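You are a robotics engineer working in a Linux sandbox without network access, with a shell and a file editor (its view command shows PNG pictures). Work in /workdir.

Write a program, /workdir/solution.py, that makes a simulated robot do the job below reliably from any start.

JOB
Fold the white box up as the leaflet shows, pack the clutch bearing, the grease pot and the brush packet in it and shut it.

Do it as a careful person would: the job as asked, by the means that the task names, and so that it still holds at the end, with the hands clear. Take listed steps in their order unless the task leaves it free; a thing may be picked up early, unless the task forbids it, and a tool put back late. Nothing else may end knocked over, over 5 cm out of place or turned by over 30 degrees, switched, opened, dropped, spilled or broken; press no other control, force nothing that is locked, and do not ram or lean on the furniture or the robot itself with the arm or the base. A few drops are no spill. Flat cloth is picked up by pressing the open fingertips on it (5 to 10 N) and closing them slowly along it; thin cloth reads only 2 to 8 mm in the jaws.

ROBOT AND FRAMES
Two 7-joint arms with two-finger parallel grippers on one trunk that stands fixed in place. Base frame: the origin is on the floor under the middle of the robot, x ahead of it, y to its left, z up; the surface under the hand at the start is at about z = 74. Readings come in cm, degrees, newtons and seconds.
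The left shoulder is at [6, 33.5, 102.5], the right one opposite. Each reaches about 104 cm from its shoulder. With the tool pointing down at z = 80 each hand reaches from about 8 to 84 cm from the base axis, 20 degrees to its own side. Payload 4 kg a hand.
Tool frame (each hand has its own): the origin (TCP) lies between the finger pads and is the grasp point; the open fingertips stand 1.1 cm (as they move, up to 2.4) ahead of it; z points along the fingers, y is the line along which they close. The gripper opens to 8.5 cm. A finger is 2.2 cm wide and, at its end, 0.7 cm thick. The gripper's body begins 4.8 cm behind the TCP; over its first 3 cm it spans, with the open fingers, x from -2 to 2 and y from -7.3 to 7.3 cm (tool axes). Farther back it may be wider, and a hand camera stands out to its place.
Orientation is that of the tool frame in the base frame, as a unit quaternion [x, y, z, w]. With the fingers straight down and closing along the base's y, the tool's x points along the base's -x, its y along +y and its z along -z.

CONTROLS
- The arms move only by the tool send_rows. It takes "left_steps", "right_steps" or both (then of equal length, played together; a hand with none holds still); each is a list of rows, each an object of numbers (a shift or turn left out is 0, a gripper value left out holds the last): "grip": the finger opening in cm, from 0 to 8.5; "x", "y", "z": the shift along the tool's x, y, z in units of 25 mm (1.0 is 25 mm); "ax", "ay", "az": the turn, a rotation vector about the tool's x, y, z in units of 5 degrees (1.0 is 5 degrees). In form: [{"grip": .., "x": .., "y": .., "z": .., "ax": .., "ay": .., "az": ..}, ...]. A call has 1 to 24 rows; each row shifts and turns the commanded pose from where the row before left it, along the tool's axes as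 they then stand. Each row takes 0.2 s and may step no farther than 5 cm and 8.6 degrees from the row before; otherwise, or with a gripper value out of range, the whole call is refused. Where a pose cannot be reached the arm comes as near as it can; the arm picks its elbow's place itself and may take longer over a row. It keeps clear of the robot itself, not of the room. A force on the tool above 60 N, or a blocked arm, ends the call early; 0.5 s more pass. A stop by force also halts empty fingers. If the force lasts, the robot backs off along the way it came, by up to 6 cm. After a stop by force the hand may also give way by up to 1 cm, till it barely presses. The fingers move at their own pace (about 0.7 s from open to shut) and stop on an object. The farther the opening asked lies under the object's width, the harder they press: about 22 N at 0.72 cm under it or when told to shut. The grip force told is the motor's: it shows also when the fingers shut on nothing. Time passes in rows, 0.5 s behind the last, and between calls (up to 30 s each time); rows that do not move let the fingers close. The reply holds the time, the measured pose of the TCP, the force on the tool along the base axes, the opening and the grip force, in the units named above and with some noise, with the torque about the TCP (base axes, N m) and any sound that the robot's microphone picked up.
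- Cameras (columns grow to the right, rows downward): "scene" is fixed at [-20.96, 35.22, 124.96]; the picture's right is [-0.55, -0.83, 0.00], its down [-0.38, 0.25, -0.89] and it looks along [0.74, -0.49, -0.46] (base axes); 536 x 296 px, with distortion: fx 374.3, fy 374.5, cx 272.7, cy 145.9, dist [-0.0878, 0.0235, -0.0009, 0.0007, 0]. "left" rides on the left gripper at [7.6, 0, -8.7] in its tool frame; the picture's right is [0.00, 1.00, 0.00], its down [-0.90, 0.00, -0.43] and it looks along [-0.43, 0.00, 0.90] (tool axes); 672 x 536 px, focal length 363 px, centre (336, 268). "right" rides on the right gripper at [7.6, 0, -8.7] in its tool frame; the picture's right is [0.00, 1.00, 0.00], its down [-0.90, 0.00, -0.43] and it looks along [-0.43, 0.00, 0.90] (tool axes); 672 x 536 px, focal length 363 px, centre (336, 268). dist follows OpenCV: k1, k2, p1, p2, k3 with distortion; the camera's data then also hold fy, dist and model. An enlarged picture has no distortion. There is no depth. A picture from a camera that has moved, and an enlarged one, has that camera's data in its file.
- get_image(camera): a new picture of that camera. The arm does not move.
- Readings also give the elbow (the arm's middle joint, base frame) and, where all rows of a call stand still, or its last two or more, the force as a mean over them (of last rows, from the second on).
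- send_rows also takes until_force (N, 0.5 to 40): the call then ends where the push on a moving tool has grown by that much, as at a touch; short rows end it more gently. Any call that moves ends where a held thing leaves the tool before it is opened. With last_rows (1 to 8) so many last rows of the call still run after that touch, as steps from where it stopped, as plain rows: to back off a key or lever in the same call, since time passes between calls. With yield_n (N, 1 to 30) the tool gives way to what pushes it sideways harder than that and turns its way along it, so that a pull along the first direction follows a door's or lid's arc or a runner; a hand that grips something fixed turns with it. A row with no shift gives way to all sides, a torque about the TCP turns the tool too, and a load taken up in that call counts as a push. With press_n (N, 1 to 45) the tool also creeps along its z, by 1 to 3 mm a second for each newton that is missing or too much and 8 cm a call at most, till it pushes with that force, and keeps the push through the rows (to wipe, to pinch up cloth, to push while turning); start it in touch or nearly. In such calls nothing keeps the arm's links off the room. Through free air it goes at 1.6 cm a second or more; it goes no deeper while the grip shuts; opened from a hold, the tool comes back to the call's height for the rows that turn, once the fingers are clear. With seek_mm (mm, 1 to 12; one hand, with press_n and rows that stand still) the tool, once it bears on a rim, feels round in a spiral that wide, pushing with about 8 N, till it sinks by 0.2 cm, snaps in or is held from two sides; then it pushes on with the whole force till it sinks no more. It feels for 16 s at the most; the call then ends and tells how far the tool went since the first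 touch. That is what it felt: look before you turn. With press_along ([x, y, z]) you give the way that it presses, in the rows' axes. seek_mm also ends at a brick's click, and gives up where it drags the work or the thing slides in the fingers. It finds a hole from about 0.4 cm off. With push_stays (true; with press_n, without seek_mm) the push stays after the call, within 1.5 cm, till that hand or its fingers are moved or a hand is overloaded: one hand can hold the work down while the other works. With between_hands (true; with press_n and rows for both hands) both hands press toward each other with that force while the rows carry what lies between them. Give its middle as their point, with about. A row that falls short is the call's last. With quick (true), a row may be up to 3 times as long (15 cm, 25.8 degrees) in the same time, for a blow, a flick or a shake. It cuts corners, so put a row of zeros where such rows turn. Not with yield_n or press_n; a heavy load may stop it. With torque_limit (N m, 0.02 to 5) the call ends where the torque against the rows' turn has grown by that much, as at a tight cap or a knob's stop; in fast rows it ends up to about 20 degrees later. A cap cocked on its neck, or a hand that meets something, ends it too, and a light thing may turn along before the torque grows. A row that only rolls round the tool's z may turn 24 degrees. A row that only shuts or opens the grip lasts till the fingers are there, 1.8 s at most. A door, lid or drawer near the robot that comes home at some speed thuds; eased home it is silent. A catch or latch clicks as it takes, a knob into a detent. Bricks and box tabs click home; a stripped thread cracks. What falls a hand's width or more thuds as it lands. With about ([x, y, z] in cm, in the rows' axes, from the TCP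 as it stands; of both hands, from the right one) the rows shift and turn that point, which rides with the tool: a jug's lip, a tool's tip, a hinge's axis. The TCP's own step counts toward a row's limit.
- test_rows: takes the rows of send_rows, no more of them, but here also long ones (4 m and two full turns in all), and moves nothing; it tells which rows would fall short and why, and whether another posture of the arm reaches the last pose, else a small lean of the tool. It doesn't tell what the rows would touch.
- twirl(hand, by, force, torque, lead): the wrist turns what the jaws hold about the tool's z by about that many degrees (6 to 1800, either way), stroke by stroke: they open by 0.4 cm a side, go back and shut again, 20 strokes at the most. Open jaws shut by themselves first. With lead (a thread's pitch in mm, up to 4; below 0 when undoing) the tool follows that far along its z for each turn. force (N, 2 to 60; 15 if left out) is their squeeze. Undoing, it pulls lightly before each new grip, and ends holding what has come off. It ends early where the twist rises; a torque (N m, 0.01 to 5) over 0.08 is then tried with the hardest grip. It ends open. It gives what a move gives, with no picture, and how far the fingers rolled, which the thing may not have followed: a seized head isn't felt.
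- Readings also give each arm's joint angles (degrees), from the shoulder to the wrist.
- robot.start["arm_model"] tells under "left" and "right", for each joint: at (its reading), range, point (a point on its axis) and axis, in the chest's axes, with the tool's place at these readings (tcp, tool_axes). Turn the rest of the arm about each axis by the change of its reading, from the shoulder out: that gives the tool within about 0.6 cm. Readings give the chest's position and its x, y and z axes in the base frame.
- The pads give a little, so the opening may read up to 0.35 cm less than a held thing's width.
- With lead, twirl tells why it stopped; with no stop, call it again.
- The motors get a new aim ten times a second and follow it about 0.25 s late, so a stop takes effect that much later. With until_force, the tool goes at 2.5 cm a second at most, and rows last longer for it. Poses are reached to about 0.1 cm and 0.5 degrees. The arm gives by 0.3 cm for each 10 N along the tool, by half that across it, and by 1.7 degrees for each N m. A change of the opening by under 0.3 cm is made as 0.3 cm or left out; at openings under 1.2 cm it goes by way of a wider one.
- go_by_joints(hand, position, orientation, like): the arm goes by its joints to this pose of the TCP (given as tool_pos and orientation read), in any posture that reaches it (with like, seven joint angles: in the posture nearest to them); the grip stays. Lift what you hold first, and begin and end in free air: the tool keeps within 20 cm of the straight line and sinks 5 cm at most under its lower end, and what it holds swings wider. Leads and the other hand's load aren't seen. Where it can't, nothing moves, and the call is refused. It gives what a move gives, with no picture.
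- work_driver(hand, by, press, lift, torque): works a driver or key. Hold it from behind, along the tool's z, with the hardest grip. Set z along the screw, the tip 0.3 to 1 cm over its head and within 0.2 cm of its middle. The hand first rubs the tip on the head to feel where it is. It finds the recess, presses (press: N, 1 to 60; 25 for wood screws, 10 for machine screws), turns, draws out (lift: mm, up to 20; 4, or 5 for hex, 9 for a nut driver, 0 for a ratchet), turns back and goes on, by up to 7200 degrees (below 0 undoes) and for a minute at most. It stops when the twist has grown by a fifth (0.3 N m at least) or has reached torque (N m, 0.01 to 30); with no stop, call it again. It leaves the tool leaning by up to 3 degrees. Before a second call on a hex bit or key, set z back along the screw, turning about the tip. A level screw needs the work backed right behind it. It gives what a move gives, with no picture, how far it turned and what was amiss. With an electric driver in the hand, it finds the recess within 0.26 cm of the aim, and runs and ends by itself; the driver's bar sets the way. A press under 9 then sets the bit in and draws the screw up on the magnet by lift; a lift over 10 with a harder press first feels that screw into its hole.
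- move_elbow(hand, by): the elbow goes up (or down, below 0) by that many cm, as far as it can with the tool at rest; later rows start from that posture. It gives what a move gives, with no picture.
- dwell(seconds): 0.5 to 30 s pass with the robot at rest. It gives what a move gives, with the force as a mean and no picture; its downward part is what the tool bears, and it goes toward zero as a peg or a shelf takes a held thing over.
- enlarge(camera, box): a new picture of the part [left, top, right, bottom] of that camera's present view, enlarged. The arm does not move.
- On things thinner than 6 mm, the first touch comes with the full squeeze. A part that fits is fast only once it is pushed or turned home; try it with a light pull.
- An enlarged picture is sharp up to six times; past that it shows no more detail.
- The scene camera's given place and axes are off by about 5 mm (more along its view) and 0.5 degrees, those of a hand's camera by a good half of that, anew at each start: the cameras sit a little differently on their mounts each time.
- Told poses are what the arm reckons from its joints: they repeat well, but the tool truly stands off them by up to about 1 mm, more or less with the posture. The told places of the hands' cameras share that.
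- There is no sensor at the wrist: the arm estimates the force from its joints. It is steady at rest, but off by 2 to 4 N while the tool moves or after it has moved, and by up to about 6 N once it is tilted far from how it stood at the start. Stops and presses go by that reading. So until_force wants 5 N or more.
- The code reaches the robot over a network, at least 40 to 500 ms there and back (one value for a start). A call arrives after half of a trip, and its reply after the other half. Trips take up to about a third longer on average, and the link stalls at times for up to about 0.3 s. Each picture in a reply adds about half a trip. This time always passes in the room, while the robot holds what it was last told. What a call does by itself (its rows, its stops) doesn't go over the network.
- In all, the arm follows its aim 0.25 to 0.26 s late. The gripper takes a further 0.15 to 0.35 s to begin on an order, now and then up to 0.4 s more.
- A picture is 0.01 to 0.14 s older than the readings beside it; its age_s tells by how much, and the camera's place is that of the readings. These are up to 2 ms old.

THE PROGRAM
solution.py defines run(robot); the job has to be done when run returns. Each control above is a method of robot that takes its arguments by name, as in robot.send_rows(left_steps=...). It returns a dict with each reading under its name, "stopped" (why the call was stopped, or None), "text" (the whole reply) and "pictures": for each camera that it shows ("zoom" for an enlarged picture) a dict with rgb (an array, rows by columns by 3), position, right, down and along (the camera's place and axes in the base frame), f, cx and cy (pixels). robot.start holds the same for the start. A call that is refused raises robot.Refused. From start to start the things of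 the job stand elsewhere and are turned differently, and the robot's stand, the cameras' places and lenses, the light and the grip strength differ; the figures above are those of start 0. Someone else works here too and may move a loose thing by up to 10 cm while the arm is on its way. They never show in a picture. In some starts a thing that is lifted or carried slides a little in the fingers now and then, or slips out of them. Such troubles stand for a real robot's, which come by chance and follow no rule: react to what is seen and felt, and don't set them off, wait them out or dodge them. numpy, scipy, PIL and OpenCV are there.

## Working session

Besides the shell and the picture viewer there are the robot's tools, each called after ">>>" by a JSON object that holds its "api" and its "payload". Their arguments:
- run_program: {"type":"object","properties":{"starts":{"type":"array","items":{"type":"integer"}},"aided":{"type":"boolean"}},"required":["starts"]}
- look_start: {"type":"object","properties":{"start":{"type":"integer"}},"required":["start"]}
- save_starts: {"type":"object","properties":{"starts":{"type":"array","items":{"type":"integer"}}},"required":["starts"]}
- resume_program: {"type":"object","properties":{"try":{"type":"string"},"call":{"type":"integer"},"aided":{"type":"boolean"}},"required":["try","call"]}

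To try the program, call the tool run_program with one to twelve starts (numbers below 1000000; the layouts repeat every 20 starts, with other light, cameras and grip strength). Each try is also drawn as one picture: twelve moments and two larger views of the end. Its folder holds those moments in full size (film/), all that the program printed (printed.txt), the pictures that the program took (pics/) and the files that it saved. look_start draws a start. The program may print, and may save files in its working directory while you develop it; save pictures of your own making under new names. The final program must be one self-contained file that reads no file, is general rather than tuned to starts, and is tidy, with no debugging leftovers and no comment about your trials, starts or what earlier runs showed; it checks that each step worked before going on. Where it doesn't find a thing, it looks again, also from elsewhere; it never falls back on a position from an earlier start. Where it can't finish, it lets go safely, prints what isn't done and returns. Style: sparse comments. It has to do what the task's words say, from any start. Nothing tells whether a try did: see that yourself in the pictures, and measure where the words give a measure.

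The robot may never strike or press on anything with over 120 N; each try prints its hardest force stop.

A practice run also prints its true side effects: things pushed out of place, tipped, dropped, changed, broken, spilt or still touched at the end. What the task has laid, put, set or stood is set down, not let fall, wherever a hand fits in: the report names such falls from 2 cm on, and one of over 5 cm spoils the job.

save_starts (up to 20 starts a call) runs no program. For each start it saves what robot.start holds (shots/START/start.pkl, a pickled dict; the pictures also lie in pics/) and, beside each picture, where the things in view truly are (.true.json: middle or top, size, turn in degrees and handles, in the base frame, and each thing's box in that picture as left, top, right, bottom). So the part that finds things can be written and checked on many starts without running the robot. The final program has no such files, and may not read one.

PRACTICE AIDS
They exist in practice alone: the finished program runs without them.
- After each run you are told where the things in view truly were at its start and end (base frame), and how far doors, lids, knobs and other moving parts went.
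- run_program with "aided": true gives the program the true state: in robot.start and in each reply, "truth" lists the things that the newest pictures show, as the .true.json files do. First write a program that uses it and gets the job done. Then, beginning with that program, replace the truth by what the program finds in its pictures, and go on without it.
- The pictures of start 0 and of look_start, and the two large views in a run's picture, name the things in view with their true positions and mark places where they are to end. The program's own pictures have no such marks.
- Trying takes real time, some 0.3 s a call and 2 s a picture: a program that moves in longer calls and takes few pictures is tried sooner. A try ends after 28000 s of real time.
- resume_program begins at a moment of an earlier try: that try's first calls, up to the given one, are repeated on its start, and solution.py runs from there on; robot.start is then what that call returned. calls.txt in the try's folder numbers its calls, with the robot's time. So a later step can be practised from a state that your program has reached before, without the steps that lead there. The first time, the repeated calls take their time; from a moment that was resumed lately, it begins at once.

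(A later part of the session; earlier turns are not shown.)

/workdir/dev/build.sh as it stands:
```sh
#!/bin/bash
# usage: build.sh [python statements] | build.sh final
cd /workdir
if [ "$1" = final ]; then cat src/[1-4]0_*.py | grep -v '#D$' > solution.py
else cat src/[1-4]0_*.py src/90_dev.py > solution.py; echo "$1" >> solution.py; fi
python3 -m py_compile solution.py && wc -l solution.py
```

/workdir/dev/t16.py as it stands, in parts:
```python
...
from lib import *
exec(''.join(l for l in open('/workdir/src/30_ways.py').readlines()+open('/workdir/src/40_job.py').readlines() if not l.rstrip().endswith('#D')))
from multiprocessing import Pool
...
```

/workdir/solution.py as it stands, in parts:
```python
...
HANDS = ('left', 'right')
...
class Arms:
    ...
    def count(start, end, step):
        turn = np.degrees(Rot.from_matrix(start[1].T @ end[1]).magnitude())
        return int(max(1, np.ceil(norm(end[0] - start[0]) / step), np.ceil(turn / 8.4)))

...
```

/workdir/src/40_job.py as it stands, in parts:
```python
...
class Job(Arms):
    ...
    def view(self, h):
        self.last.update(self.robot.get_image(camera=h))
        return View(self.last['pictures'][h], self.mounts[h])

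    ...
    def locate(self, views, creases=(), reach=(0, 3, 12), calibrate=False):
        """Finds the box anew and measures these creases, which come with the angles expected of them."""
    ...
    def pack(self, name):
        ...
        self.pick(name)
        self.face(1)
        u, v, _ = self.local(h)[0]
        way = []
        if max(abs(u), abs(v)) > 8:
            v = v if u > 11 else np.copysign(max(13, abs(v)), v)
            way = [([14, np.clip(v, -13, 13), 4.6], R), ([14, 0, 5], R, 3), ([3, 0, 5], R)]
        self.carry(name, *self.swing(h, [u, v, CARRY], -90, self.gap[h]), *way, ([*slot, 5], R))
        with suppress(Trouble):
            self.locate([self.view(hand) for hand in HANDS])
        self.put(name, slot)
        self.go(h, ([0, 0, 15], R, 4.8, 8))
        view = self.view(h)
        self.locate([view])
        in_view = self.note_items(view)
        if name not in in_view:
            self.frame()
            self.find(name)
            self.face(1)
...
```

```bash
cd /workdir && python3 - <<'E'
p='src/40_job.py'
s=open(p).read()
old="""        with suppress(Trouble):
            self.locate([self.view(hand) for hand in HANDS])
"""
assert s.count(old)==1
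open(p,'w').write(s.replace(old,''))
E
dev/build.sh final && grep -n -E '#D|say\(|dbg\(|seen\(|seen_items|dump_map|truth|open\(' solution.py; sed -n 1,470p solution.py
```

```text
1094 solution.py
"""Folds the flat white box, packs three things in it and shuts it. Lengths are in cm, angles in degrees."""
import re
from contextlib import suppress

import cv2
import numpy as np
from scipy.ndimage import distance_transform_edt, uniform_filter1d
from scipy.optimize import least_squares
from scipy.spatial.transform import Rotation as Rot

A = np.array
X, Y, Z = np.eye(3)
norm = np.linalg.norm
HANDS = ('left', 'right')
SHOULDERS = {'left': A([6, 33.5, 102.5]), 'right': A([6, -33.5, 102.5])}
POSTURE = [0, 20, 0, 80, 0, 80, 0]
TABLE, WRIST = 74., 30.95


class Trouble(Exception):
    """A step did not work out."""


def rot(axis, deg):
    return Rot.from_rotvec(A(axis, float) / norm(axis) * np.radians(deg)).as_matrix()


def cs(deg):
    return np.cos(np.radians(deg)), np.sin(np.radians(deg))


def azimuth(v):
    return np.degrees(np.arctan2(v[1], v[0]))


def tool(az=0, lean=0, toward=X):
    """Fingers down, camera toward azimuth az, the hand leaning toward a level direction."""
    return rot(np.cross(Z, toward), lean) @ rot(Z, az) * [1, -1, -1]


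def ahead(gap):
    """How far the fingertips stand ahead of the TCP."""
    return float(np.interp(gap, [0, 2, 4, 6, 8.5], [2.4, 2.33, 2.13, 1.8, 1.1]))


class Arms:
    """Moves fingertips in a work frame on the table. The frame may be mirrored, so that one way serves either hand:
    'own' is the hand on the frame's +y side."""

    def __init__(self, robot):
        self.robot, self.last, self.clicks = robot, dict(robot.start), 0
        self.cmd = {h: self.pose(h) for h in HANDS}
        self.gap = {h: min(8.5, self.last[h + '_finger_gap']) for h in HANDS}
        self.frame()

    def frame(self, x=0, y=0, yaw=0, side=1):
        self.yaw, self.side, self.flip = yaw, side, [1, side, 1]
        self.origin, self.axes = A([x, y, TABLE]), rot(Z, yaw) * self.flip
        self.own, self.other = HANDS[::side]

    def pose(self, h):
        return A(self.last[h + '_tool_pos'], float), Rot.from_quat(self.last[h + '_orientation']).as_matrix()

    def force(self, h):
        return self.axes.T @ A(self.last[h + '_ft_force'], float)

    def opening(self, h):
        return self.last[h + '_finger_gap']

    def local(self, h):
        """The measured fingertip and tool axes in the work frame."""
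        p, R = self.pose(h)
        return self.axes.T @ (p + R[:, 2] * ahead(self.gap[h]) - self.origin), self.axes.T @ R * self.flip

    def world(self, h, tip, R, gap):
        """The TCP's pose for this fingertip; the hand leans as far as it must to keep its wrist within reach."""
        tip, R = self.origin + self.axes @ A(tip, float), self.axes @ R * self.flip
        for _ in range(30):
            arm = tip - R[:, 2] * (ahead(gap) + WRIST) - SHOULDERS[h]
            if 26.5 < norm(arm) < 71:
                break
            R = rot(np.cross(R[:, 2], arm), np.sign(norm(arm) - 50)) @ R
        return tip - R[:, 2] * ahead(gap), R

    def send(self, steps, **options):
        self.last.update(self.robot.send_rows(**{h + '_steps': rows for h, rows in steps.items()}, **options))
        self.clicks += ''.join(re.findall(r'heard:.*', self.last['text'])).count('click')
        if self.last['stopped']:
            self.cmd = {h: self.pose(h) for h in HANDS}
        elif 'out of reach' in self.last['text']:
            self.cmd = {h: self.pose(h) for h in HANDS}
            return 'a pose is out of reach'
        return self.last['stopped']

    @staticmethod
    def count(start, end, step):
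        turn = np.degrees(Rot.from_matrix(start[1].T @ end[1]).magnitude())
        return int(max(1, np.ceil(norm(end[0] - start[0]) / step), np.ceil(turn / 8.4)))

    @staticmethod
    def rows(start, end, gap, n):
        (p0, R0), (p1, R1) = start, end
        turn = Rot.from_matrix(R0.T @ R1).as_rotvec() / n
        shifts = [(R0 @ Rot.from_rotvec(turn * i).as_matrix()).T @ (p1 - p0) / n for i in range(n)]
        return [dict(zip(('x', 'y', 'z', 'ax', 'ay', 'az', 'grip'), map(float, [*d / 2.5, *np.degrees(turn) / 5, gap]))) for d in shifts]

    def goals(self, h, way):
        """A way is a list of (tip, axes[, step[, gap]]); step and gap also hold for the points that follow."""
        out, step, gap = [], 4.8, self.gap[h]
        for tip, R, *more in way:
            step, gap = (*more, *(step, gap)[len(more):])
            out.append((self.world(h, tip, R, gap), step, gap))
        return out

    def move(self, ways, loaded=False, carrying=False, **options):
        """The hands pass their points in step. Tells whether the touch asked for ended the move."""
        goals = {h: self.goals(h, way) for h, way in ways.items()}
        total, first = max(map(len, goals.values())), 0
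        goals = {h: g + g[-1:] * (total - len(g)) for h, g in goals.items()}
        for _ in range(8):
            at, steps, owner = dict(self.cmd), {h: [] for h in goals}, []
            for k in range(first, total):
                n = max(self.count(at[h], *g[k][:2]) for h, g in goals.items())
                owner += [k] * n
                for h, g in goals.items():
                    steps[h] += self.rows(at[h], g[k][0], g[k][2], n)
                    at[h], self.gap[h] = g[k][0], g[k][2]
            for i in range(0, len(owner), 24):
                why = self.send({h: rows[i:i + 24] for h, rows in steps.items()}, **options)
                if why:
                    break
            if not why:
                break
            if 'as was asked' in why:
                return True
            if carrying or 'left the tool' not in why:
                raise Trouble(why.split(';')[0])
            # Card that slides over the pads is no lost load: go on from there.
            row = re.search(r'row (\d+)', why)
            first = owner[min(i + (int(row[1]) - 1 if row else 0), len(owner) - 1)]
        else:
            raise Trouble('the move keeps being stopped')
        misses = {h: norm(self.pose(h)[0] - at[h][0]) * (not loaded) for h in ways}
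        for h, miss in misses.items():
            self.cmd[h] = self.pose(h) if miss > .3 else at[h]
        if max(misses.values()) > 2:
            raise Trouble('a hand did not get there')
        return False

    def go(self, h, *way, **options):
        return self.move({h: way}, **options)

    def swing(self, h, tip, az=0, gap=0):
        """A way to an upright pose; the wrist turns round the side that its last joint allows."""
        start, R = self.local(h)
        wound = self.last[h + '_joint angles'][6] * (-1 if h == self.own else 1)
        now = (azimuth(R[:, 0]) - wound + 180) % 360 - 180 + wound
        n = int(abs(az - now) // 100) + 1
        return [(start + (A(tip) - start) * k / n, tool(now + (az - now) * k / n), 4.8, gap) for k in range(1, n + 1)]

    def settle(self, h, tip):
        """Takes a raised arm to this place with its elbow up and its joints far from their stops."""
        p, R = self.world(h, tip, tool(), self.gap[h])
        try:
            self.last.update(self.robot.go_by_joints(hand=h, position=p.tolist(), orientation=Rot.from_matrix(R).as_quat().tolist(), like=POSTURE))
            self.cmd[h] = self.pose(h)
        except self.robot.Refused:
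            self.go(h, *self.swing(h, tip))

    def shift(self, h, by, n):
        return [dict(zip('xyz', map(float, self.pose(h)[1].T @ self.axes @ by / 2.5 / n)))] * n

    def press(self, h, newtons, rows):
        down = [float(x) for x in -self.pose(h)[1][2]]
        why = self.send({h: rows}, press_n=newtons, press_along=down, push_stays=True)
        if why:
            raise Trouble(why.split(';')[0])

    def rise(self, h, by):
        """Lifts a hand straight up; in free air its measured pose is its commanded one."""
        self.send({h: self.shift(h, by * Z, 4) + [{}]})
        self.cmd[h] = self.pose(h)

    def wait(self, seconds):
        self.last.update(self.robot.dwell(seconds=seconds))

CARD, SIDE_V, END_U, WALL, TALL = .25, 7.7, 8.15, 4.17, 1.8
ITEMS = {'clutch bearing': (5.2, 5.2), 'grease pot': (4., 4.), 'brush packet': (5.5, 3.4)}
COLOUR_HEIGHTS = {'clutch bearing': 1.8, 'grease pot': 1.4, 'brush packet': 1.1}


def both_halves(half):
    return half + [(u, -v) for u, v in half[::-1]]


# The blank as the leaflet draws it, in cm from the middle of its floor: u toward the lid, v to the left.
# Each panel: the panel it hangs on, a point of its crease, the way it lies from there, its outline.
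PANELS = {
    'floor': (None, None, None, both_halves([(-END_U, SIDE_V), (END_U, SIDE_V)])),
    'front': ('floor', (-END_U, 0), -X, both_halves([(-12.4, 7.8), (-END_U, 7.8)])),
    'rim': ('front', (-12.4, 0), -X, both_halves([(-13.05, 7.45), (-12.4, 7.45)])),
    'inner': ('rim', (-13.05, 0), -X, both_halves([(-17.08, 2.5), (-17.38, 2.6), (-17.38, 5.75), (-17.08, 5.85), (-17.08, 7.1), (-13.05, 7.45)])),
    'back': ('floor', (END_U, 0), X, both_halves([(END_U, 7.7), (12.35, 7.7)])),
    'lid': ('back', (12.35, 0), X, both_halves([(12.35, 7.3), (27.7, 7.3)])),
    'flap': ('lid', (27.6, 0), X, both_halves([(27.6, 6.75), (31.12, 5.6)])),
}
for _s, _n in ((1, 'left'), (-1, 'right')):
    for _name, _parent, _at, _out, _outline in (
            ('side', 'floor', (0, SIDE_V), Y, [(-7.85, SIDE_V), (-7.85, 11.87), (7.85, 11.87), (7.85, SIDE_V)]),
            ('front ear', _n + ' side', (-7.85, 9), -X, [(-7.85, 7.97), (-13.3, 7.97), (-13.3, 10.7), (-11.25, 11.7), (-7.85, 11.7)]),
            ('back ear', _n + ' side', (7.85, 9), X, [(7.85, 7.97), (12.8, 7.97), (12.8, 10.7), (10.7, 11.7), (7.85, 11.7)]),
            ('wing', 'lid', (20, 7.2), Y, [(13, 7.2), (13.3, 8.1), (14, 9), (15.3, 9.95), (16.8, 10.65), (25.8, 10.65), (27.03, 7.2)])):
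        PANELS[f'{_n} {_name}'] = (_parent, (_at[0], _s * _at[1]), _out * [1, _s, 1], [(u, _s * v) for u, v in _outline])


def placed(state):
    """Each panel's rotation and offset from the flat blank to the room; state holds x, y, yaw and the creases' angles."""
    out = {}
    for name, (parent, at, way, _) in PANELS.items():
        if parent is None:
            out[name] = rot(Z, state['yaw']), A([state['x'], state['y'], TABLE + CARD / 2])
        else:
            (R, t), fold, at = out[parent], rot(np.cross(way, Z), state.get(name, 0)), A([*at, 0])
            out[name] = R @ fold, t + R @ (at - fold @ at)
    return out


class View:
    """A hand camera's picture, sorted into wood, card and the things' colours."""

    def __init__(self, pic, mount):
        self.at, self.axes = A(pic['position'], float), A([pic[k] for k in ('right', 'down', 'along')], float)
        self.f, self.middle, self.mount = pic['f'], A([pic['cx'], pic['cy']]) - .5, mount
        rgb = np.asarray(pic['rgb'], np.float32)
        self.blue = cv2.GaussianBlur(rgb[..., 2], (0, 0), .6)
        r, g, b = np.moveaxis(cv2.GaussianBlur(rgb, (0, 0), 1), 2, 0)
        light, warm, green = (r + g + b) / 3, (r - b) / (r + b + 10), (2 * g - r - b) / (r + g + b + 10)
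        typical = lambda layer, where, default: float(np.median(layer[where])) if where.sum() > 500 else default
        rough = (warm > .13) & (warm < .42) & (abs(green - .02) < .06) & (light > 50)
        light /= typical(light, rough, 130)
        green -= typical(green, rough, .02)
        brown = typical(warm, rough, .24)
        white = typical(warm, (light > 1.05) & (abs(warm - brown + .24) < .13), brown - .23)
        tint = (warm - white) / (brown - white)
        self.seen = light > .45
        # A standing wall is dim and takes on much of the table's colour.
        self.wood = (light > .3) & (tint > np.where(light < .68, .86, .62)) & (tint < 1.7) & (abs(green) < .05)
        self.card = self.seen & (tint > -.4) & (tint < .55) & (abs(green) < .07)
        orange = (light > .3) & (tint > np.maximum(.75, 1.7 + 18 * green)) & (green < .02) & (green > -.2)
        overexposed_orange = (r > 240) & (tint > 1.4) & (abs(green) < .07)
        self.colours = {'clutch bearing': orange | overexposed_orange,
                        'grease pot': self.seen & (tint > 1.25) & (green > .07),
                        'brush packet': (light > .2) & (tint < -.65)}

    def pixels(self, points, mount=None):
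        mount = self.mount if mount is None else mount
        p = ((points - self.at) @ self.axes.T - mount[:3]) @ Rot.from_rotvec(np.radians(mount[3:])).as_matrix()
        return self.middle + self.f * p[..., :2] / np.maximum(p[..., 2:], 1e-2)

    @staticmethod
    def sample(layer, px):
        px = np.clip(px, -9, 2000).astype(np.float32)
        return cv2.remap(layer.astype(np.float32), px[..., 0], px[..., 1], cv2.INTER_LINEAR)

    def faces(self, state):
        """For each panel, the outline of the face turned to the camera: on the flat blank, and in the room."""
        out = {}
        for name, (R, t) in placed(state).items():
            flat = A([(u, v, np.sign((self.at - t) @ R[:, 2]) * CARD / 2) for u, v in PANELS[name][3]])
            out[name] = flat, flat @ R.T + t
        return out

    def shape(self, state):
        return fill(self.card.shape, [self.pixels(room) for _, room in self.faces(state).values()])

    def match(self, state):
        inside = self.shape(state)
        return int(self.card[inside].sum()) - int(self.wood[inside].sum())

    def edges(self, state, span):
        """Where card gives way to wood near the box's outline: (panel, points on the blank, pixels, normals, points tried)."""
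        shape, found = self.shape(state), []
        steps = np.arange(-span - 5, span + 5.1, .5)
        for name, (flat, room) in self.faces(state).items():
            ends = np.roll(flat, -1, 0)
            part = [(i, k) for i, d in enumerate(norm(ends - flat, axis=1)) for k in np.arange(.3, d - .25, .5) / d]
            i, k = A([i for i, _ in part]), A([[k] for _, k in part])
            corners = self.pixels(room)
            along = (np.roll(corners, -1, 0) - corners)[i]
            normal = along[:, ::-1] * [1, -1] / (norm(along, axis=1, keepdims=True) + 1e-9)
            px = self.pixels(room[i] + k * (np.roll(room, -1, 0) - room)[i])
            one, other = (self.sample(shape, px[:, None] + s * normal[:, None] * A([[2.5], [4], [6]])).mean(1) for s in (1, -1))
            normal *= np.sign(other - one)[:, None]
            line = px[:, None] + normal[:, None] * steps[:, None]
            card, wood = (uniform_filter1d(self.sample(layer, line), 5, axis=1) for layer in (self.card, self.wood))
            drop = -np.gradient(self.sample(self.blue, line), axis=1)[:, 10:-10]
            score = drop * (card[:, 2:-18] > .7) * (wood[:, 18:-2] > .7) * np.exp(-.5 * (steps[10:-10] / span) ** 2)
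            weight = np.maximum(drop - .3 * drop.max(1, keepdims=True), 0) * (abs(np.arange(drop.shape[1]) - score.argmax(1)[:, None]) <= 4)
            outer = (abs(one - other) > .9) & (card[:, 10:-10] + wood[:, 10:-10] > .9).any(1)
            good = outer & (score.max(1) > 2) & (weight.sum(1) > 0)
            shift = (weight @ steps[10:-10])[good] / weight.sum(1)[good]
            found.append((name, (flat[i] + k * (ends - flat)[i])[good], px[good] + normal[good] * shift[:, None], normal[good], outer.sum()))
        return found


def fill(size, polygons):
    mask = np.zeros(size, np.uint8)
    for p in polygons:
        cv2.fillPoly(mask, [np.round(np.clip(p, -3000, 3000) * 8).astype(np.int32)], 1, shift=3)
    return mask > 0


def grown(mask, by):
    return cv2.dilate(mask.astype(np.uint8), np.ones((2 * by + 1,) * 2)) > 0


def fit(views, state, free=(), calibrate=False):
    """Fits the box's place, the free creases and, if asked, the cameras' mounts to the outline.
    Gives the new state and the share of the visible outline that agrees with it."""
    names = ['x', 'y', 'yaw', *free]
    mounts = list({id(v.mount): v.mount for v in views}.values()) if calibrate else []
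    state, n, share = dict(state), len(names), 0
    given = A([state[k] for k in names], float)
    for span in (14, 7, 4, 3):
        edges = [(v, *e) for v in views for e in v.edges(state, span)]
        start = np.concatenate([[state[k] for k in names], [0.], *mounts])

        def misses(p):
            at = placed({**state, **dict(zip(names, p))})
            tried = dict(zip(map(id, mounts), p[n + 1:].reshape(-1, 6)))
            return np.concatenate([((v.pixels(flat @ at[name][0].T + at[name][1], tried.get(id(v.mount))) - px) * normal).sum(1) + p[n]
                                   for v, name, flat, px, normal, _ in edges])

        def cost(p):
            stay = (p[:n] - given) / [2, 2, 5, *[1.5] * len(free)]
            return np.concatenate([np.arcsinh(misses(p) * 6 / span) * span / 6, stay, [p[n]], p[n + 1:] / .25])

        p = least_squares(cost, start).x
        state.update(zip(names, map(float, p)))
        for mount, value in zip(mounts, p[n + 1:].reshape(-1, 6)):
            mount[:] = value
        share = (abs(misses(p)) < 1.5).sum() / max(60, sum(e[-1] for e in edges))
    return state, share


def grid(middle, half, cell, z):
    """Level points round a middle, rows along x and columns along y."""
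    x, y = (m + np.arange(-round(half / cell), round(half / cell) + 1) * cell for m in middle)
    return np.stack([*np.meshgrid(x, y, indexing='ij'), np.full((len(x), len(y)), z)], -1)


def search(views, state, far, turn):
    """The place and turn, within these bounds of the given ones, at which the box's shape fits best."""
    cell, middle = .4, (state['x'], state['y'])
    points = grid(middle, far + 38, cell, TABLE + CARD)
    seen = sum(v.sample(v.card * 1. - v.wood, v.pixels(points)) for v in views).clip(-1, 1)
    eye, n, best = views[0].at, round(38 / cell), (-np.inf, state)
    for yaw in state['yaw'] + np.arange(-turn, turn + 1, 2.):
        rooms = [room for _, room in views[0].faces({**state, 'yaw': yaw}).values()]
        shadows = [eye + (p - eye) * (TABLE + CARD - eye[2]) / (p[:, 2:] - eye[2]) for p in rooms]
        shape = fill((2 * n + 1,) * 2, [((p[:, :2] - middle) / cell + n)[:, ::-1] for p in shadows]).astype(np.float32)
        _, score, _, (j, i) = cv2.minMaxLoc(cv2.matchTemplate(seen, 2 * shape - cv2.dilate(shape, np.ones((11, 11))), cv2.TM_CCORR))
        if score > best[0]:
            best = score, {**state, 'x': points[i + n, j + n, 0], 'y': points[i + n, j + n, 1], 'yaw': yaw}
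    return best[1]


def find_item(view, box, name, near, far):
    """The middle and the turn of the long side of a thing that lies on the table or in the box, or None."""
    ring, cell = name == 'clutch bearing', .12
    points = grid(near, far + 4, cell, TABLE + COLOUR_HEIGHTS[name])
    px = view.pixels(points)
    mask, ground, shown = (view.sample(layer, px) > .5 for layer in (view.colours[name], view.wood | view.shape(box), np.ones(view.seen.shape)))
    mask = mask.astype(np.uint8)
    mask = cv2.medianBlur(mask, 3) if ring else cv2.morphologyEx(mask, cv2.MORPH_CLOSE, np.ones((5, 5)))
    best = 1.6, None
    for outline in cv2.findContours(mask, cv2.RETR_EXTERNAL, cv2.CHAIN_APPROX_NONE)[0]:
        hull = cv2.convexHull(outline)
        corners = cv2.boxPoints(cv2.minAreaRect(hull))[:, ::-1] * cell
        long, short = sorted(np.diff(corners[:3], axis=0), key=norm, reverse=True)
        middle = points[0, 0, :2] + corners.mean(0)
        sheer = 0 if ring else TALL * norm(middle - view.at[:2]) / (view.at[2] - TABLE)
        over = norm([long, short], axis=1) - A(ITEMS[name]) + .7 * ring
        wrong = np.sum(np.maximum(-over, 0) + np.maximum(over - sheer, 0))
        if wrong < best[0]:
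            thing, margin, around = (grown(fill(mask.shape, [hull[:, 0]]), by) for by in (2, 8, 16))
            if shown[thing].all() and ground[around & ~margin & shown].mean() > .5:
                best = wrong, (middle, azimuth(long))
    return best[1]


def clear_table(views, box, items):
    """Points on the table, one a cm, and which of them are bare or hold only the job's own things."""
    points = grid((box['x'] + 5, box['y'] + 20), 65, 1, TABLE)
    own = fill(points.shape[:2], [(room - points[0, 0])[:, 1::-1] for _, room in views[0].faces(box).values()])
    free = grown(own, 2)
    for view in views:
        free |= view.sample(view.wood, view.pixels(points)) > .5
    for at, _ in items.values():
        free |= norm(points[..., :2] - at, axis=2) < 5
    return points[..., :2], cv2.morphologyEx(free.astype(np.uint8), cv2.MORPH_CLOSE, np.ones((3, 3))) > 0


# Fingertip poses in the box's frame: x toward the lid, y toward the own hand, z up from the table.

def finger(R, d):
    """How far the shut fingers' ends stand out from their middle along d."""
    x, y, z = R.T @ d
    return max(1.1 * abs(x) + .75 * abs(y), .7 * abs(x) + 1.3 * abs(y) - .9 * z)


def ray(deg, out=X):
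    """The direction of a panel that lay along 'out' and has been raised by this angle."""
    return out * cs(deg)[0] + Z * cs(deg)[1]


def behind(crease, out, r, deg, R):
    """The shut fingertip against the outer face of a panel, r from its crease."""
    n = ray(deg - 90, out)
    return crease + CARD / 2 * Z + r * ray(deg, out) + n * (CARD / 2 + finger(R, -n)), R, 1


def rolling(wall, roll, r, lean, gap=None):
    """The far fingertip on the inner wall, r from its crease; with no gap given, the near one behind the front wall."""
    R, foot = tool(90, lean, -X), A([-END_U, 0, CARD / 2])
    far, n, back = R[:, 1], ray(wall + roll - 90, -X), ray(wall - 90, -X)
    stand = max(-n @ (far * y - R[:, 2] * z) for y, z in ((0, 0), (.75, 0), (1.2, .65)))
    p = foot + 4.25 * ray(wall, -X) + .65 * ray(wall + min(90, roll * .85), -X) + r * ray(wall + roll, -X) + (stand + CARD / 2) * n
    if gap is None:
        gap = (CARD / 2 - (p - foot) @ back) / -(far @ back)
    return p - far * gap / 2, R, 1, gap


def on_lid(lid, r, v=0):
    """A point on the outside of the lid, r from its crease, and the normal there; the back wall stands."""
    return A([END_U, v, CARD / 2 + 4.2]) + r * ray(90 + lid) + ray(lid) * CARD / 2, ray(lid)


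def pushing(lid, r, v, R):
    p, n = on_lid(lid, r, v)
    return p + n * finger(R, -n), R, 1.5


def straddling(lid, out, depth, inner=2.3):
    """One fingertip on the lid, the other beside its wing: 'out' from the middle and 'depth' under the lid."""
    p, n = on_lid(lid, 11, inner)
    gap = float(np.hypot(out - inner, depth))
    R = rot(Y, min(45, 90 - lid)) @ tool(0, np.degrees(np.arctan2(depth, out - inner)), Y)
    return p + n * 1.1 * abs(R[:, 0] @ n) - R[:, 1] * gap / 2, R, 1, gap


def guiding(lid, out):
    """The other hand's shut fingers beside the other wing."""
    p, n = on_lid(lid, 10.5, -out - 1.1)
    return p - 4 * n, rot(Y, min(40, 90 - lid)) @ tool(-90, 16, -Y), 1, 0


SLOTS = {'clutch bearing': (3.2, 0), 'grease pot': (-2, 3.6), 'brush packet': (-2.2, -3.1)}
CARRY = 3.6


class Job(Arms):
    def __init__(self, robot):
        super().__init__(robot)
        self.mounts = {h: np.zeros(6) for h in HANDS}
        self.box, self.items, self.unpacked, self.surveyed = None, {}, list(ITEMS), []
        self.places = self.free = self.edge = self.site = self.pin = None
        self.calibrated = self.sited = False
        self.lead, self.attempt, self.push = 1, 0, 22
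```

>>> {"api": "run_program", "payload": {"starts": [204400,215501,226602,237703,248804,259905,271006,282107,293208,304309]}}

```text
start 204400: the program ran to its end; ended at 653 s after 313 calls; force stops 0; side effects: none; picture: runs/073_start204400/film.png
truly, at the start (base frame, cm): white box middle [38.1, -9.7, 74.1], turned -71.0 degrees; clutch bearing middle [32.6, 7.3, 74.9], turned -85.0 degrees; white box inside top [38.3, -9.7, 74.3], turned -71.0 degrees; grease pot middle [38.8, 14.3, 74.9], turned 98.0 degrees; brush packet middle [48.2, 14.6, 74.9], turned 7.0 degrees; red t-shirt middle [59.1, 42.9, 79.3], its own corners (two of the hem, then the upper outer ends) [[68.5, 40.2, 74.2], [63.7, 42.1, 74.1], [68.9, 51.1, 75.3], [66.9, 47.7, 74.4]], the middle of its top edge [56.6, 42.7, 83.3], 11% lying open; white box left lid wing middle [54.4, 5.2, 74.1], turned to 0.0 degrees (shut 90.0, open 0.0); white box right side middle [41.3, -19.0, 74.1], turned to 0.0 degrees (shut 90.0, open 0.0); white box left back ear middle [44.5, 2.8, 74.1], turned to 0.0 degrees (shut 90.0, open 0.0); white box right back ear middle [50.9, -15.6, 74.1], turned to 0.0 degrees (shut 90.0, open 0.0); white box right front ear middle [31.4, -22.4, 74.1], turned to -0.0 degrees (shut 90.0, open 0.0); white box back wall middle [47.8, -6.4, 74.1], turned to -0.0 degrees (shut 90.0, open 0.0); white box front wall middle [28.4, -13.1, 74.1], turned to -0.0 degrees (shut 90.0, open 0.0); white box wall top middle [26.1, -13.9, 74.1], turned to 0.0 degrees (shut 90.0, open 0.0); white box lid middle [57.0, -3.2, 74.1], turned to 0.0 degrees (shut 90.0, open 0.0); white box left side middle [34.9, -0.5, 74.1], turned to 0.0 degrees (shut 90.0, open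 0.0)
truly, at the end (base frame, cm): white box inside top [39.8, 2.4, 74.3], turned -90.0 degrees; white box left lid wing middle [39.8, 9.6, 76.5], turned to 87.3 degrees (shut 90.0, open 0.0); white box left side middle [39.5, 10.0, 76.3], turned to 89.4 degrees (shut 90.0, open 0.0); white box right lid wing middle [39.9, -4.9, 76.5], turned to 87.4 degrees (shut 90.0, open 0.0); white box right side middle [39.6, -5.3, 76.3], turned to 89.9 degrees (shut 90.0, open 0.0); white box lid middle [40.0, 2.4, 78.1], turned to 91.2 degrees (shut 90.0, open 0.0); white box wall top middle [31.7, 2.3, 78.4], turned to 81.7 degrees (shut 90.0, open 0.0); white box back wall middle [47.7, 2.4, 76.3], turned to 90.6 degrees (shut 90.0, open 0.0); white box lid flap middle [32.7, 2.3, 76.2], turned to 97.2 degrees (shut 90.0, open 0.0); white box inner wall middle [32.1, 2.3, 76.4], turned to 97.2 degrees (shut 90.0, open 0.0); white box front wall middle [31.4, 2.3, 76.3], turned to 89.4 degrees (shut 90.0, open 0.0); red t-shirt middle [59.1, 42.9, 79.3], its own corners (two of the hem, then the upper outer ends) [[68.5, 40.2, 74.2], [63.7, 42.1, 74.1], [68.9, 51.1, 75.3], [66.9, 47.7, 74.4]], the middle of its top edge [56.6, 42.7, 83.3], 11% lying open; box leaflet middle [59.9, -46.5, 87.3], turned -86.0 degrees
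truly, parts that move: white box left lid wing turns from 90 (shut) to 0 (open) degrees: 0 at the start, 0 to 100.6 on the way, 87.3 at the end; white box right side turns from 90 (shut) to 0 (open) degrees: 0 at the start, 0 to 155.1 on the way, 89.9 at the end; white box left back ear turns from 90 (shut) to 0 (open) degrees: 0 at the start, -61.3 to 147.4 on the way, 90 at the end; white box right back ear turns from 90 (shut) to 0 (open) degrees: 0 at the start, -61.1 to 148.7 on the way, 90 at the end; white box right front ear turns from 90 (shut) to 0 (open) degrees: -0 at the start, -61.2 to 144 on the way, 89.5 at the end; white box back wall turns from 90 (shut) to 0 (open) degrees: -0 at the start, -0.1 to 90.6 on the way, 90.6 at the end; white box front wall turns from 90 (shut) to 0 (open) degrees: -0 at the start, -0 to 90.4 on the way, 89.4 at the end; white box wall top turns from 90 (shut) to 0 (open) degrees: 0 at the start, 0 to 98 on the way, 81.7 at the end
Trying to find the blank and make room round it: the clutch bearing is not in the fingers.
The box is folded, packed and shut.

start 215501: the program ran to its end; ended at 610 s after 314 calls; force stops 0; side effects: none; picture: runs/073_start215501/film.png
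truly, at the start (base frame, cm): white box middle [43.5, -15.4, 74.1], turned -86.0 degrees; clutch bearing middle [37.6, 4.8, 74.9], turned -81.0 degrees; white box inside top [43.7, -15.4, 74.3], turned -86.0 degrees; grease pot middle [46.2, 7.5, 74.9], turned 108.0 degrees; brush packet middle [55.8, 3.2, 74.9], turned 14.0 degrees; white box right side middle [44.3, -25.2, 74.1], turned to 0.0 degrees (shut 90.0, open 0.0); white box right back ear middle [54.4, -24.4, 74.1], turned to 0.0 degrees (shut 90.0, open 0.0); white box right front ear middle [33.8, -26.0, 74.1], turned to -0.0 degrees (shut 90.0, open 0.0); white box back wall middle [53.8, -14.7, 74.1], turned to -0.0 degrees (shut 90.0, open 0.0); white box front wall middle [33.3, -16.2, 74.1], turned to -0.0 degrees (shut 90.0, open 0.0); white box right lid wing middle [64.4, -22.7, 74.1], turned to 0.0 degrees (shut 90.0, open 0.0); white box wall top middle [30.8, -16.4, 74.1], turned to 0.0 degrees (shut 90.0, open 0.0); red t-shirt middle [64.1, 38.0, 79.3], its own corners (two of the hem, then the upper outer ends) [[73.5, 35.2, 74.2], [68.7, 37.1, 74.1], [73.9, 46.1, 75.3], [71.9, 42.7, 74.4]], the middle of its top edge [61.6, 37.7, 83.3], 11% lying open; white box left back ear middle [53.0, -4.9, 74.1], turned to 0.0 degrees (shut 90.0, open 0.0); white box inner wall middle [28.4, -16.6, 74.1], turned to 0.0 degrees (shut 90.0, open 0.0); white box lid middle [63.5, -13.9, 74.1], turned to 0.0 degrees (shut 90.0, open 0.0)
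truly, at the end (base frame, cm): white box inside top [39.5, 0.7, 74.3], turned -91.0 degrees; white box left lid wing middle [39.7, 8.0, 76.5], turned to 87.3 degrees (shut 90.0, open 0.0); white box left side middle [39.5, 8.4, 76.3], turned to 89.4 degrees (shut 90.0, open 0.0); white box right lid wing middle [39.5, -6.5, 76.5], turned to 87.4 degrees (shut 90.0, open 0.0); white box right side middle [39.3, -6.9, 76.3], turned to 89.8 degrees (shut 90.0, open 0.0); white box lid middle [39.8, 0.7, 78.1], turned to 91.4 degrees (shut 90.0, open 0.0); white box wall top middle [31.5, 0.9, 78.4], turned to 82.8 degrees (shut 90.0, open 0.0); white box back wall middle [47.5, 0.6, 76.3], turned to 90.6 degrees (shut 90.0, open 0.0); white box lid flap middle [32.5, 0.8, 76.2], turned to 100.1 degrees (shut 90.0, open 0.0); white box inner wall middle [31.9, 0.9, 76.4], turned to 96.2 degrees (shut 90.0, open 0.0); white box front wall middle [31.2, 0.9, 76.3], turned to 89.3 degrees (shut 90.0, open 0.0); red t-shirt middle [64.1, 38.0, 79.3], its own corners (two of the hem, then the upper outer ends) [[73.5, 35.2, 74.2], [68.7, 37.1, 74.1], [73.9, 46.1, 75.3], [71.9, 42.7, 74.4]], the middle of its top edge [61.6, 37.7, 83.3], 11% lying open
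truly, parts that move: white box right side turns from 90 (shut) to 0 (open) degrees: 0 at the start, 0 to 158 on the way, 89.8 at the end; white box right back ear turns from 90 (shut) to 0 (open) degrees: 0 at the start, -70.4 to 147.5 on the way, 90 at the end; white box right front ear turns from 90 (shut) to 0 (open) degrees: -0 at the start, -70.4 to 144.9 on the way, 89.5 at the end; white box back wall turns from 90 (shut) to 0 (open) degrees: -0 at the start, -0.1 to 90.6 on the way, 90.6 at the end; white box front wall turns from 90 (shut) to 0 (open) degrees: -0 at the start, -0 to 90.6 on the way, 89.3 at the end; white box right lid wing turns from 90 (shut) to 0 (open) degrees: 0 at the start, 0 to 98.9 on the way, 87.4 at the end; white box wall top turns from 90 (shut) to 0 (open) degrees: 0 at the start, 0 to 98.3 on the way, 82.8 at the end; white box left back ear turns from 90 (shut) to 0 (open) degrees: 0 at the start, -61.7 to 149.5 on the way, 90 at the end
Trying to find the blank and make room round it: the clutch bearing is not in the fingers.
The box is folded, packed and shut.

start 226602: the program ran to its end; ended at 616 s after 299 calls; force stops 0; side effects: none; picture: runs/073_start226602/film.png
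truly, at the start (base frame, cm): white box middle [50.9, 1.6, 74.1], turned -102.0 degrees; clutch bearing middle [42.1, 23.8, 74.9], turned -65.0 degrees; white box inside top [51.0, 1.6, 74.3], turned -102.0 degrees; grease pot middle [51.0, 19.9, 74.9], turned 121.0 degrees; brush packet middle [61.9, 19.5, 74.9], turned -6.0 degrees; white box right front ear middle [38.5, -5.6, 74.1], turned to -0.0 degrees (shut 90.0, open 0.0); white box wall top middle [38.5, 4.4, 74.1], turned to 0.0 degrees (shut 90.0, open 0.0); white box front wall middle [40.8, 3.9, 74.1], turned to -0.0 degrees (shut 90.0, open 0.0); white box inner wall middle [36.1, 4.9, 74.1], turned to 0.0 degrees (shut 90.0, open 0.0); white box right side middle [48.8, -7.9, 74.1], turned to 0.0 degrees (shut 90.0, open 0.0); white box left front ear middle [42.8, 13.4, 74.1], turned to -0.0 degrees (shut 90.0, open 0.0); white box left side middle [53.0, 11.2, 74.1], turned to 0.0 degrees (shut 90.0, open 0.0); red t-shirt middle [69.1, 53.0, 79.3], its own corners (two of the hem, then the upper outer ends) [[78.5, 50.2, 74.2], [73.7, 52.1, 74.1], [78.9, 61.1, 75.3], [76.9, 57.7, 74.4]], the middle of its top edge [66.6, 52.7, 83.3], 11% lying open; white box right back ear middle [58.7, -10.1, 74.1], turned to 0.0 degrees (shut 90.0, open 0.0); white box back wall middle [60.9, -0.6, 74.1], turned to -0.0 degrees (shut 90.0, open 0.0); white box left back ear middle [62.9, 8.9, 74.1], turned to 0.0 degrees (shut 90.0, open 0.0)
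truly, at the end (base frame, cm): white box inside top [40.0, 11.6, 74.3], turned -88.0 degrees; white box left lid wing middle [39.8, 18.9, 76.5], turned to 87.3 degrees (shut 90.0, open 0.0); white box left side middle [39.5, 19.3, 76.3], turned to 89.2 degrees (shut 90.0, open 0.0); white box right lid wing middle [40.3, 4.4, 76.5], turned to 87.3 degrees (shut 90.0, open 0.0); white box right side middle [40.1, 4.0, 76.3], turned to 89.3 degrees (shut 90.0, open 0.0); white box lid middle [40.3, 11.7, 78.1], turned to 91.0 degrees (shut 90.0, open 0.0); white box back wall middle [47.9, 12.0, 76.3], turned to 90.6 degrees (shut 90.0, open 0.0); white box wall top middle [32.0, 11.3, 78.4], turned to 81.7 degrees (shut 90.0, open 0.0); white box lid flap middle [32.9, 11.4, 76.3], turned to 97.3 degrees (shut 90.0, open 0.0); white box inner wall middle [32.3, 11.3, 76.4], turned to 97.2 degrees (shut 90.0, open 0.0); white box front wall middle [31.6, 11.3, 76.3], turned to 89.4 degrees (shut 90.0, open 0.0); red t-shirt middle [69.1, 53.0, 79.3], its own corners (two of the hem, then the upper outer ends) [[78.5, 50.2, 74.2], [73.7, 52.1, 74.1], [78.9, 61.1, 75.3], [76.9, 57.7, 74.4]], the middle of its top edge [66.6, 52.7, 83.3], 11% lying open
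truly, parts that move: white box right front ear turns from 90 (shut) to 0 (open) degrees: -0 at the start, -60.1 to 148.9 on the way, 89.5 at the end; white box wall top turns from 90 (shut) to 0 (open) degrees: 0 at the start, 0 to 97.2 on the way, 81.7 at the end; white box front wall turns from 90 (shut) to 0 (open) degrees: -0 at the start, -0 to 90.6 on the way, 89.4 at the end; white box inner wall turns from 90 (shut) to 0 (open) degrees: 0 at the start, 0 to 109 on the way, 97.2 at the end; white box right side turns from 90 (shut) to 0 (open) degrees: 0 at the start, 0 to 154.8 on the way, 89.3 at the end; white box left front ear turns from 90 (shut) to 0 (open) degrees: -0 at the start, -54.4 to 148.4 on the way, 89.5 at the end; white box left side turns from 90 (shut) to 0 (open) degrees: 0 at the start, 0 to 153.1 on the way, 89.2 at the end; white box right back ear turns from 90 (shut) to 0 (open) degrees: 0 at the start, -60.1 to 147.8 on the way, 90 at the end
The box is folded, packed and shut.

start 237703: the program ran to its end; ended at 645 s after 312 calls; force stops 0; side effects: none; picture: runs/073_start237703/film.png
truly, at the start (base frame, cm): white box middle [39.9, -20.8, 74.1], turned -78.0 degrees; clutch bearing middle [32.6, 4.5, 74.9], turned -89.0 degrees; white box inside top [40.0, -20.8, 74.3], turned -78.0 degrees; grease pot middle [43.4, 2.1, 74.9], turned 73.0 degrees; brush packet middle [50.6, 1.4, 74.9], turned -24.0 degrees; box leaflet middle [64.7, -55.6, 87.3], turned -90.0 degrees; white box right back ear middle [51.9, -28.2, 74.1], turned to 0.0 degrees (shut 90.0, open 0.0); white box right lid wing middle [61.6, -25.1, 74.1], turned to 0.0 degrees (shut 90.0, open 0.0); white box right side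 middle [42.0, -30.4, 74.1], turned to 0.0 degrees (shut 90.0, open 0.0); white box back wall middle [49.9, -18.6, 74.1], turned to -0.0 degrees (shut 90.0, open 0.0); white box lid middle [59.4, -16.5, 74.1], turned to 0.0 degrees (shut 90.0, open 0.0); red t-shirt middle [59.1, 32.9, 79.3], its own corners (two of the hem, then the upper outer ends) [[68.5, 30.2, 74.2], [63.7, 32.1, 74.1], [68.9, 41.1, 75.3], [66.9, 37.7, 74.4]], the middle of its top edge [56.6, 32.7, 83.3], 11% lying open; white box lid flap middle [68.5, -14.6, 74.1], turned to 0.0 degrees (shut 90.0, open 0.0); white box right front ear middle [31.7, -32.6, 74.1], turned to -0.0 degrees (shut 90.0, open 0.0); white box left lid wing middle [57.8, -7.9, 74.1], turned to 0.0 degrees (shut 90.0, open 0.0); white box left back ear middle [47.7, -9.1, 74.1], turned to 0.0 degrees (shut 90.0, open 0.0)
truly, at the end (base frame, cm): white box inside top [39.6, -0.4, 74.3], turned -89.0 degrees; white box right lid wing middle [39.9, -7.7, 76.6], turned to 87.3 degrees (shut 90.0, open 0.0); white box right side middle [39.6, -8.1, 76.3], turned to 89.5 degrees (shut 90.0, open 0.0); white box left lid wing middle [39.5, 6.9, 76.6], turned to 87.3 degrees (shut 90.0, open 0.0); white box left side middle [39.3, 7.3, 76.3], turned to 89.4 degrees (shut 90.0, open 0.0); white box lid middle [39.9, -0.4, 78.2], turned to 90.7 degrees (shut 90.0, open 0.0); white box wall top middle [31.6, -0.6, 78.4], turned to 82.1 degrees (shut 90.0, open 0.0); white box back wall middle [47.6, -0.2, 76.3], turned to 90.6 degrees (shut 90.0, open 0.0); white box lid flap middle [32.6, -0.6, 76.4], turned to 98.7 degrees (shut 90.0, open 0.0); white box inner wall middle [32.0, -0.6, 76.4], turned to 96.9 degrees (shut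 90.0, open 0.0); white box front wall middle [31.3, -0.6, 76.3], turned to 89.4 degrees (shut 90.0, open 0.0); red t-shirt middle [59.1, 33.0, 79.3], its own corners (two of the hem, then the upper outer ends) [[68.5, 30.2, 74.2], [63.7, 32.1, 74.1], [68.9, 41.1, 75.3], [66.9, 37.7, 74.4]], the middle of its top edge [56.6, 32.7, 83.3], 11% lying open
truly, parts that move: white box right back ear turns from 90 (shut) to 0 (open) degrees: 0 at the start, -63.7 to 148.4 on the way, 90 at the end; white box right lid wing turns from 90 (shut) to 0 (open) degrees: 0 at the start, 0 to 102.8 on the way, 87.3 at the end; white box right side turns from 90 (shut) to 0 (open) degrees: 0 at the start, 0 to 155.9 on the way, 89.5 at the end; white box back wall turns from 90 (shut) to 0 (open) degrees: -0 at the start, -0.1 to 90.6 on the way, 90.6 at the end; white box lid turns from 90 (shut) to 0 (open) degrees: 0 at the start, -7.1 to 90.7 on the way, 90.7 at the end; white box lid flap turns from 90 (shut) to 0 (open) degrees: 0 at the start, 0 to 165.8 on the way, 98.7 at the end; white box right front ear turns from 90 (shut) to 0 (open) degrees: -0 at the start, -63.8 to 146.3 on the way, 89.5 at the end; white box left lid wing turns from 90 (shut) to 0 (open) degrees: 0 at the start, 0 to 95.2 on the way, 87.3 at the end
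Trying to raise the front wall: the front wall did not come up.
The box is folded, packed and shut.

start 248804: the program ran to its end; ended at 576 s after 292 calls; force stops 0; side effects: none; picture: runs/073_start248804/film.png
truly, at the start (base frame, cm): white box middle [43.9, -13.9, 74.1], turned -93.0 degrees; clutch bearing middle [38.2, 7.2, 74.9], turned -96.0 degrees; white box inside top [44.1, -14.0, 74.3], turned -93.0 degrees; grease pot middle [45.5, 6.5, 74.9], turned 104.0 degrees; brush packet middle [53.5, 9.7, 74.9], turned -26.0 degrees; white box right back ear middle [53.5, -24.3, 74.1], turned to 0.0 degrees (shut 90.0, open 0.0); white box right side middle [43.3, -23.7, 74.1], turned to 0.0 degrees (shut 90.0, open 0.0); white box back wall middle [54.2, -14.6, 74.1], turned to -0.0 degrees (shut 90.0, open 0.0); white box right lid wing middle [63.7, -23.9, 74.1], turned to 0.0 degrees (shut 90.0, open 0.0); white box lid middle [63.9, -15.1, 74.1], turned to 0.0 degrees (shut 90.0, open 0.0); white box left back ear middle [54.7, -4.8, 74.1], turned to 0.0 degrees (shut 90.0, open 0.0); white box left side middle [44.5, -4.2, 74.1], turned to 0.0 degrees (shut 90.0, open 0.0); white box right front ear middle [32.9, -23.1, 74.1], turned to -0.0 degrees (shut 90.0, open 0.0); white box front wall middle [33.6, -13.3, 74.1], turned to -0.0 degrees (shut 90.0, open 0.0); white box left front ear middle [34.0, -3.6, 74.1], turned to -0.0 degrees (shut 90.0, open 0.0); white box wall top middle [31.2, -13.2, 74.1], turned to 0.0 degrees (shut 90.0, open 0.0)
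truly, at the end (base frame, cm): white box inside top [39.9, 0.0, 74.3], turned -88.0 degrees; white box right lid wing middle [40.2, -7.3, 76.6], turned to 87.3 degrees (shut 90.0, open 0.0); white box left lid wing middle [39.8, 7.2, 76.6], turned to 87.2 degrees (shut 90.0, open 0.0); white box right side middle [40.0, -7.7, 76.3], turned to 89.5 degrees (shut 90.0, open 0.0); white box left side middle [39.6, 7.6, 76.3], turned to 89.2 degrees (shut 90.0, open 0.0); white box lid middle [40.2, 0.0, 78.2], turned to 90.8 degrees (shut 90.0, open 0.0); white box wall top middle [31.9, -0.2, 78.4], turned to 81.5 degrees (shut 90.0, open 0.0); white box back wall middle [47.9, 0.2, 76.3], turned to 90.6 degrees (shut 90.0, open 0.0); white box lid flap middle [32.9, -0.2, 76.3], turned to 99.8 degrees (shut 90.0, open 0.0); white box inner wall middle [32.3, -0.2, 76.4], turned to 97.4 degrees (shut 90.0, open 0.0); white box front wall middle [31.6, -0.2, 76.3], turned to 89.4 degrees (shut 90.0, open 0.0); red t-shirt middle [64.1, 37.9, 79.3], its own corners (two of the hem, then the upper outer ends) [[73.6, 35.2, 74.2], [68.7, 37.0, 74.1], [73.9, 46.1, 75.3], [71.9, 42.7, 74.4]], the middle of its top edge [61.6, 37.7, 83.3], 11% lying open
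truly, parts that move: white box right back ear turns from 90 (shut) to 0 (open) degrees: 0 at the start, -60.2 to 148.4 on the way, 90 at the end; white box right side turns from 90 (shut) to 0 (open) degrees: 0 at the start, 0 to 154.8 on the way, 89.5 at the end; white box back wall turns from 90 (shut) to 0 (open) degrees: -0 at the start, -0.3 to 90.6 on the way, 90.6 at the end; white box right lid wing turns from 90 (shut) to 0 (open) degrees: 0 at the start, 0 to 101.5 on the way, 87.3 at the end; white box lid turns from 90 (shut) to 0 (open) degrees: 0 at the start, -16.1 to 90.8 on the way, 90.8 at the end; white box left back ear turns from 90 (shut) to 0 (open) degrees: 0 at the start, -56.1 to 147 on the way, 90 at the end; white box left side turns from 90 (shut) to 0 (open) degrees: 0 at the start, 0 to 153.6 on the way, 89.2 at the end; white box right front ear turns from 90 (shut) to 0 (open) degrees: -0 at the start, -60.3 to 144.8 on the way, 89.5 at the end
The box is folded, packed and shut.

start 259905: the program ran to its end; ended at 608 s after 291 calls; force stops 0; side effects: none; picture: runs/073_start259905/film.png
truly, at the start (base frame, cm): white box middle [50.3, -0.1, 74.1], turned -69.0 degrees; clutch bearing middle [42.5, 24.4, 74.9], turned -94.0 degrees; white box inside top [50.5, -0.1, 74.3], turned -69.0 degrees; grease pot middle [52.2, 21.6, 74.9], turned 123.0 degrees; brush packet middle [62.1, 22.9, 74.9], turned 20.0 degrees; white box right side middle [53.8, -9.3, 74.1], turned to 0.0 degrees (shut 90.0, open 0.0); white box right front ear middle [44.0, -13.0, 74.1], turned to -0.0 degrees (shut 90.0, open 0.0); white box right back ear middle [63.3, -5.6, 74.1], turned to 0.0 degrees (shut 90.0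, open 0.0); white box front wall middle [40.7, -3.8, 74.1], turned to -0.0 degrees (shut 90.0, open 0.0); white box wall top middle [38.4, -4.6, 74.1], turned to 0.0 degrees (shut 90.0, open 0.0); white box back wall middle [59.9, 3.5, 74.1], turned to -0.0 degrees (shut 90.0, open 0.0); white box inner wall middle [36.2, -5.5, 74.1], turned to 0.0 degrees (shut 90.0, open 0.0); white box left back ear middle [56.4, 12.6, 74.1], turned to 0.0 degrees (shut 90.0, open 0.0); red t-shirt middle [69.1, 52.9, 79.3], its own corners (two of the hem, then the upper outer ends) [[78.6, 50.2, 74.2], [73.7, 52.0, 74.1], [78.9, 61.1, 75.3], [76.9, 57.7, 74.4]], the middle of its top edge [66.6, 52.7, 83.3], 11% lying open; white box left lid wing middle [66.2, 15.3, 74.1], turned to 0.0 degrees (shut 90.0, open 0.0); white box left side middle [46.9, 9.0, 74.1], turned to 0.0 degrees (shut 90.0, open 0.0)
truly, at the end (base frame, cm): white box left lid wing middle [40.5, 17.3, 76.6], turned to 87.2 degrees (shut 90.0, open 0.0); white box left side middle [40.2, 17.7, 76.3], turned to 89.2 degrees (shut 90.0, open 0.0); white box right lid wing middle [40.7, 2.8, 76.6], turned to 87.2 degrees (shut 90.0, open 0.0); white box right side middle [40.5, 2.4, 76.3], turned to 89.1 degrees (shut 90.0, open 0.0); white box lid middle [40.8, 10.0, 78.2], turned to 90.7 degrees (shut 90.0, open 0.0); white box back wall middle [48.5, 10.2, 76.3], turned to 90.6 degrees (shut 90.0, open 0.0); white box wall top middle [32.5, 9.9, 78.4], turned to 81.3 degrees (shut 90.0, open 0.0); white box lid flap middle [33.5, 9.9, 76.4], turned to 99.0 degrees (shut 90.0, open 0.0); white box inner wall middle [32.9, 9.9, 76.4], turned to 97.6 degrees (shut 90.0, open 0.0); white box front wall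 middle [32.2, 9.9, 76.3], turned to 89.4 degrees (shut 90.0, open 0.0); red t-shirt middle [69.1, 52.9, 79.3], its own corners (two of the hem, then the upper outer ends) [[78.6, 50.2, 74.2], [73.7, 52.0, 74.1], [78.9, 61.1, 75.3], [76.9, 57.7, 74.4]], the middle of its top edge [66.6, 52.7, 83.3], 11% lying open
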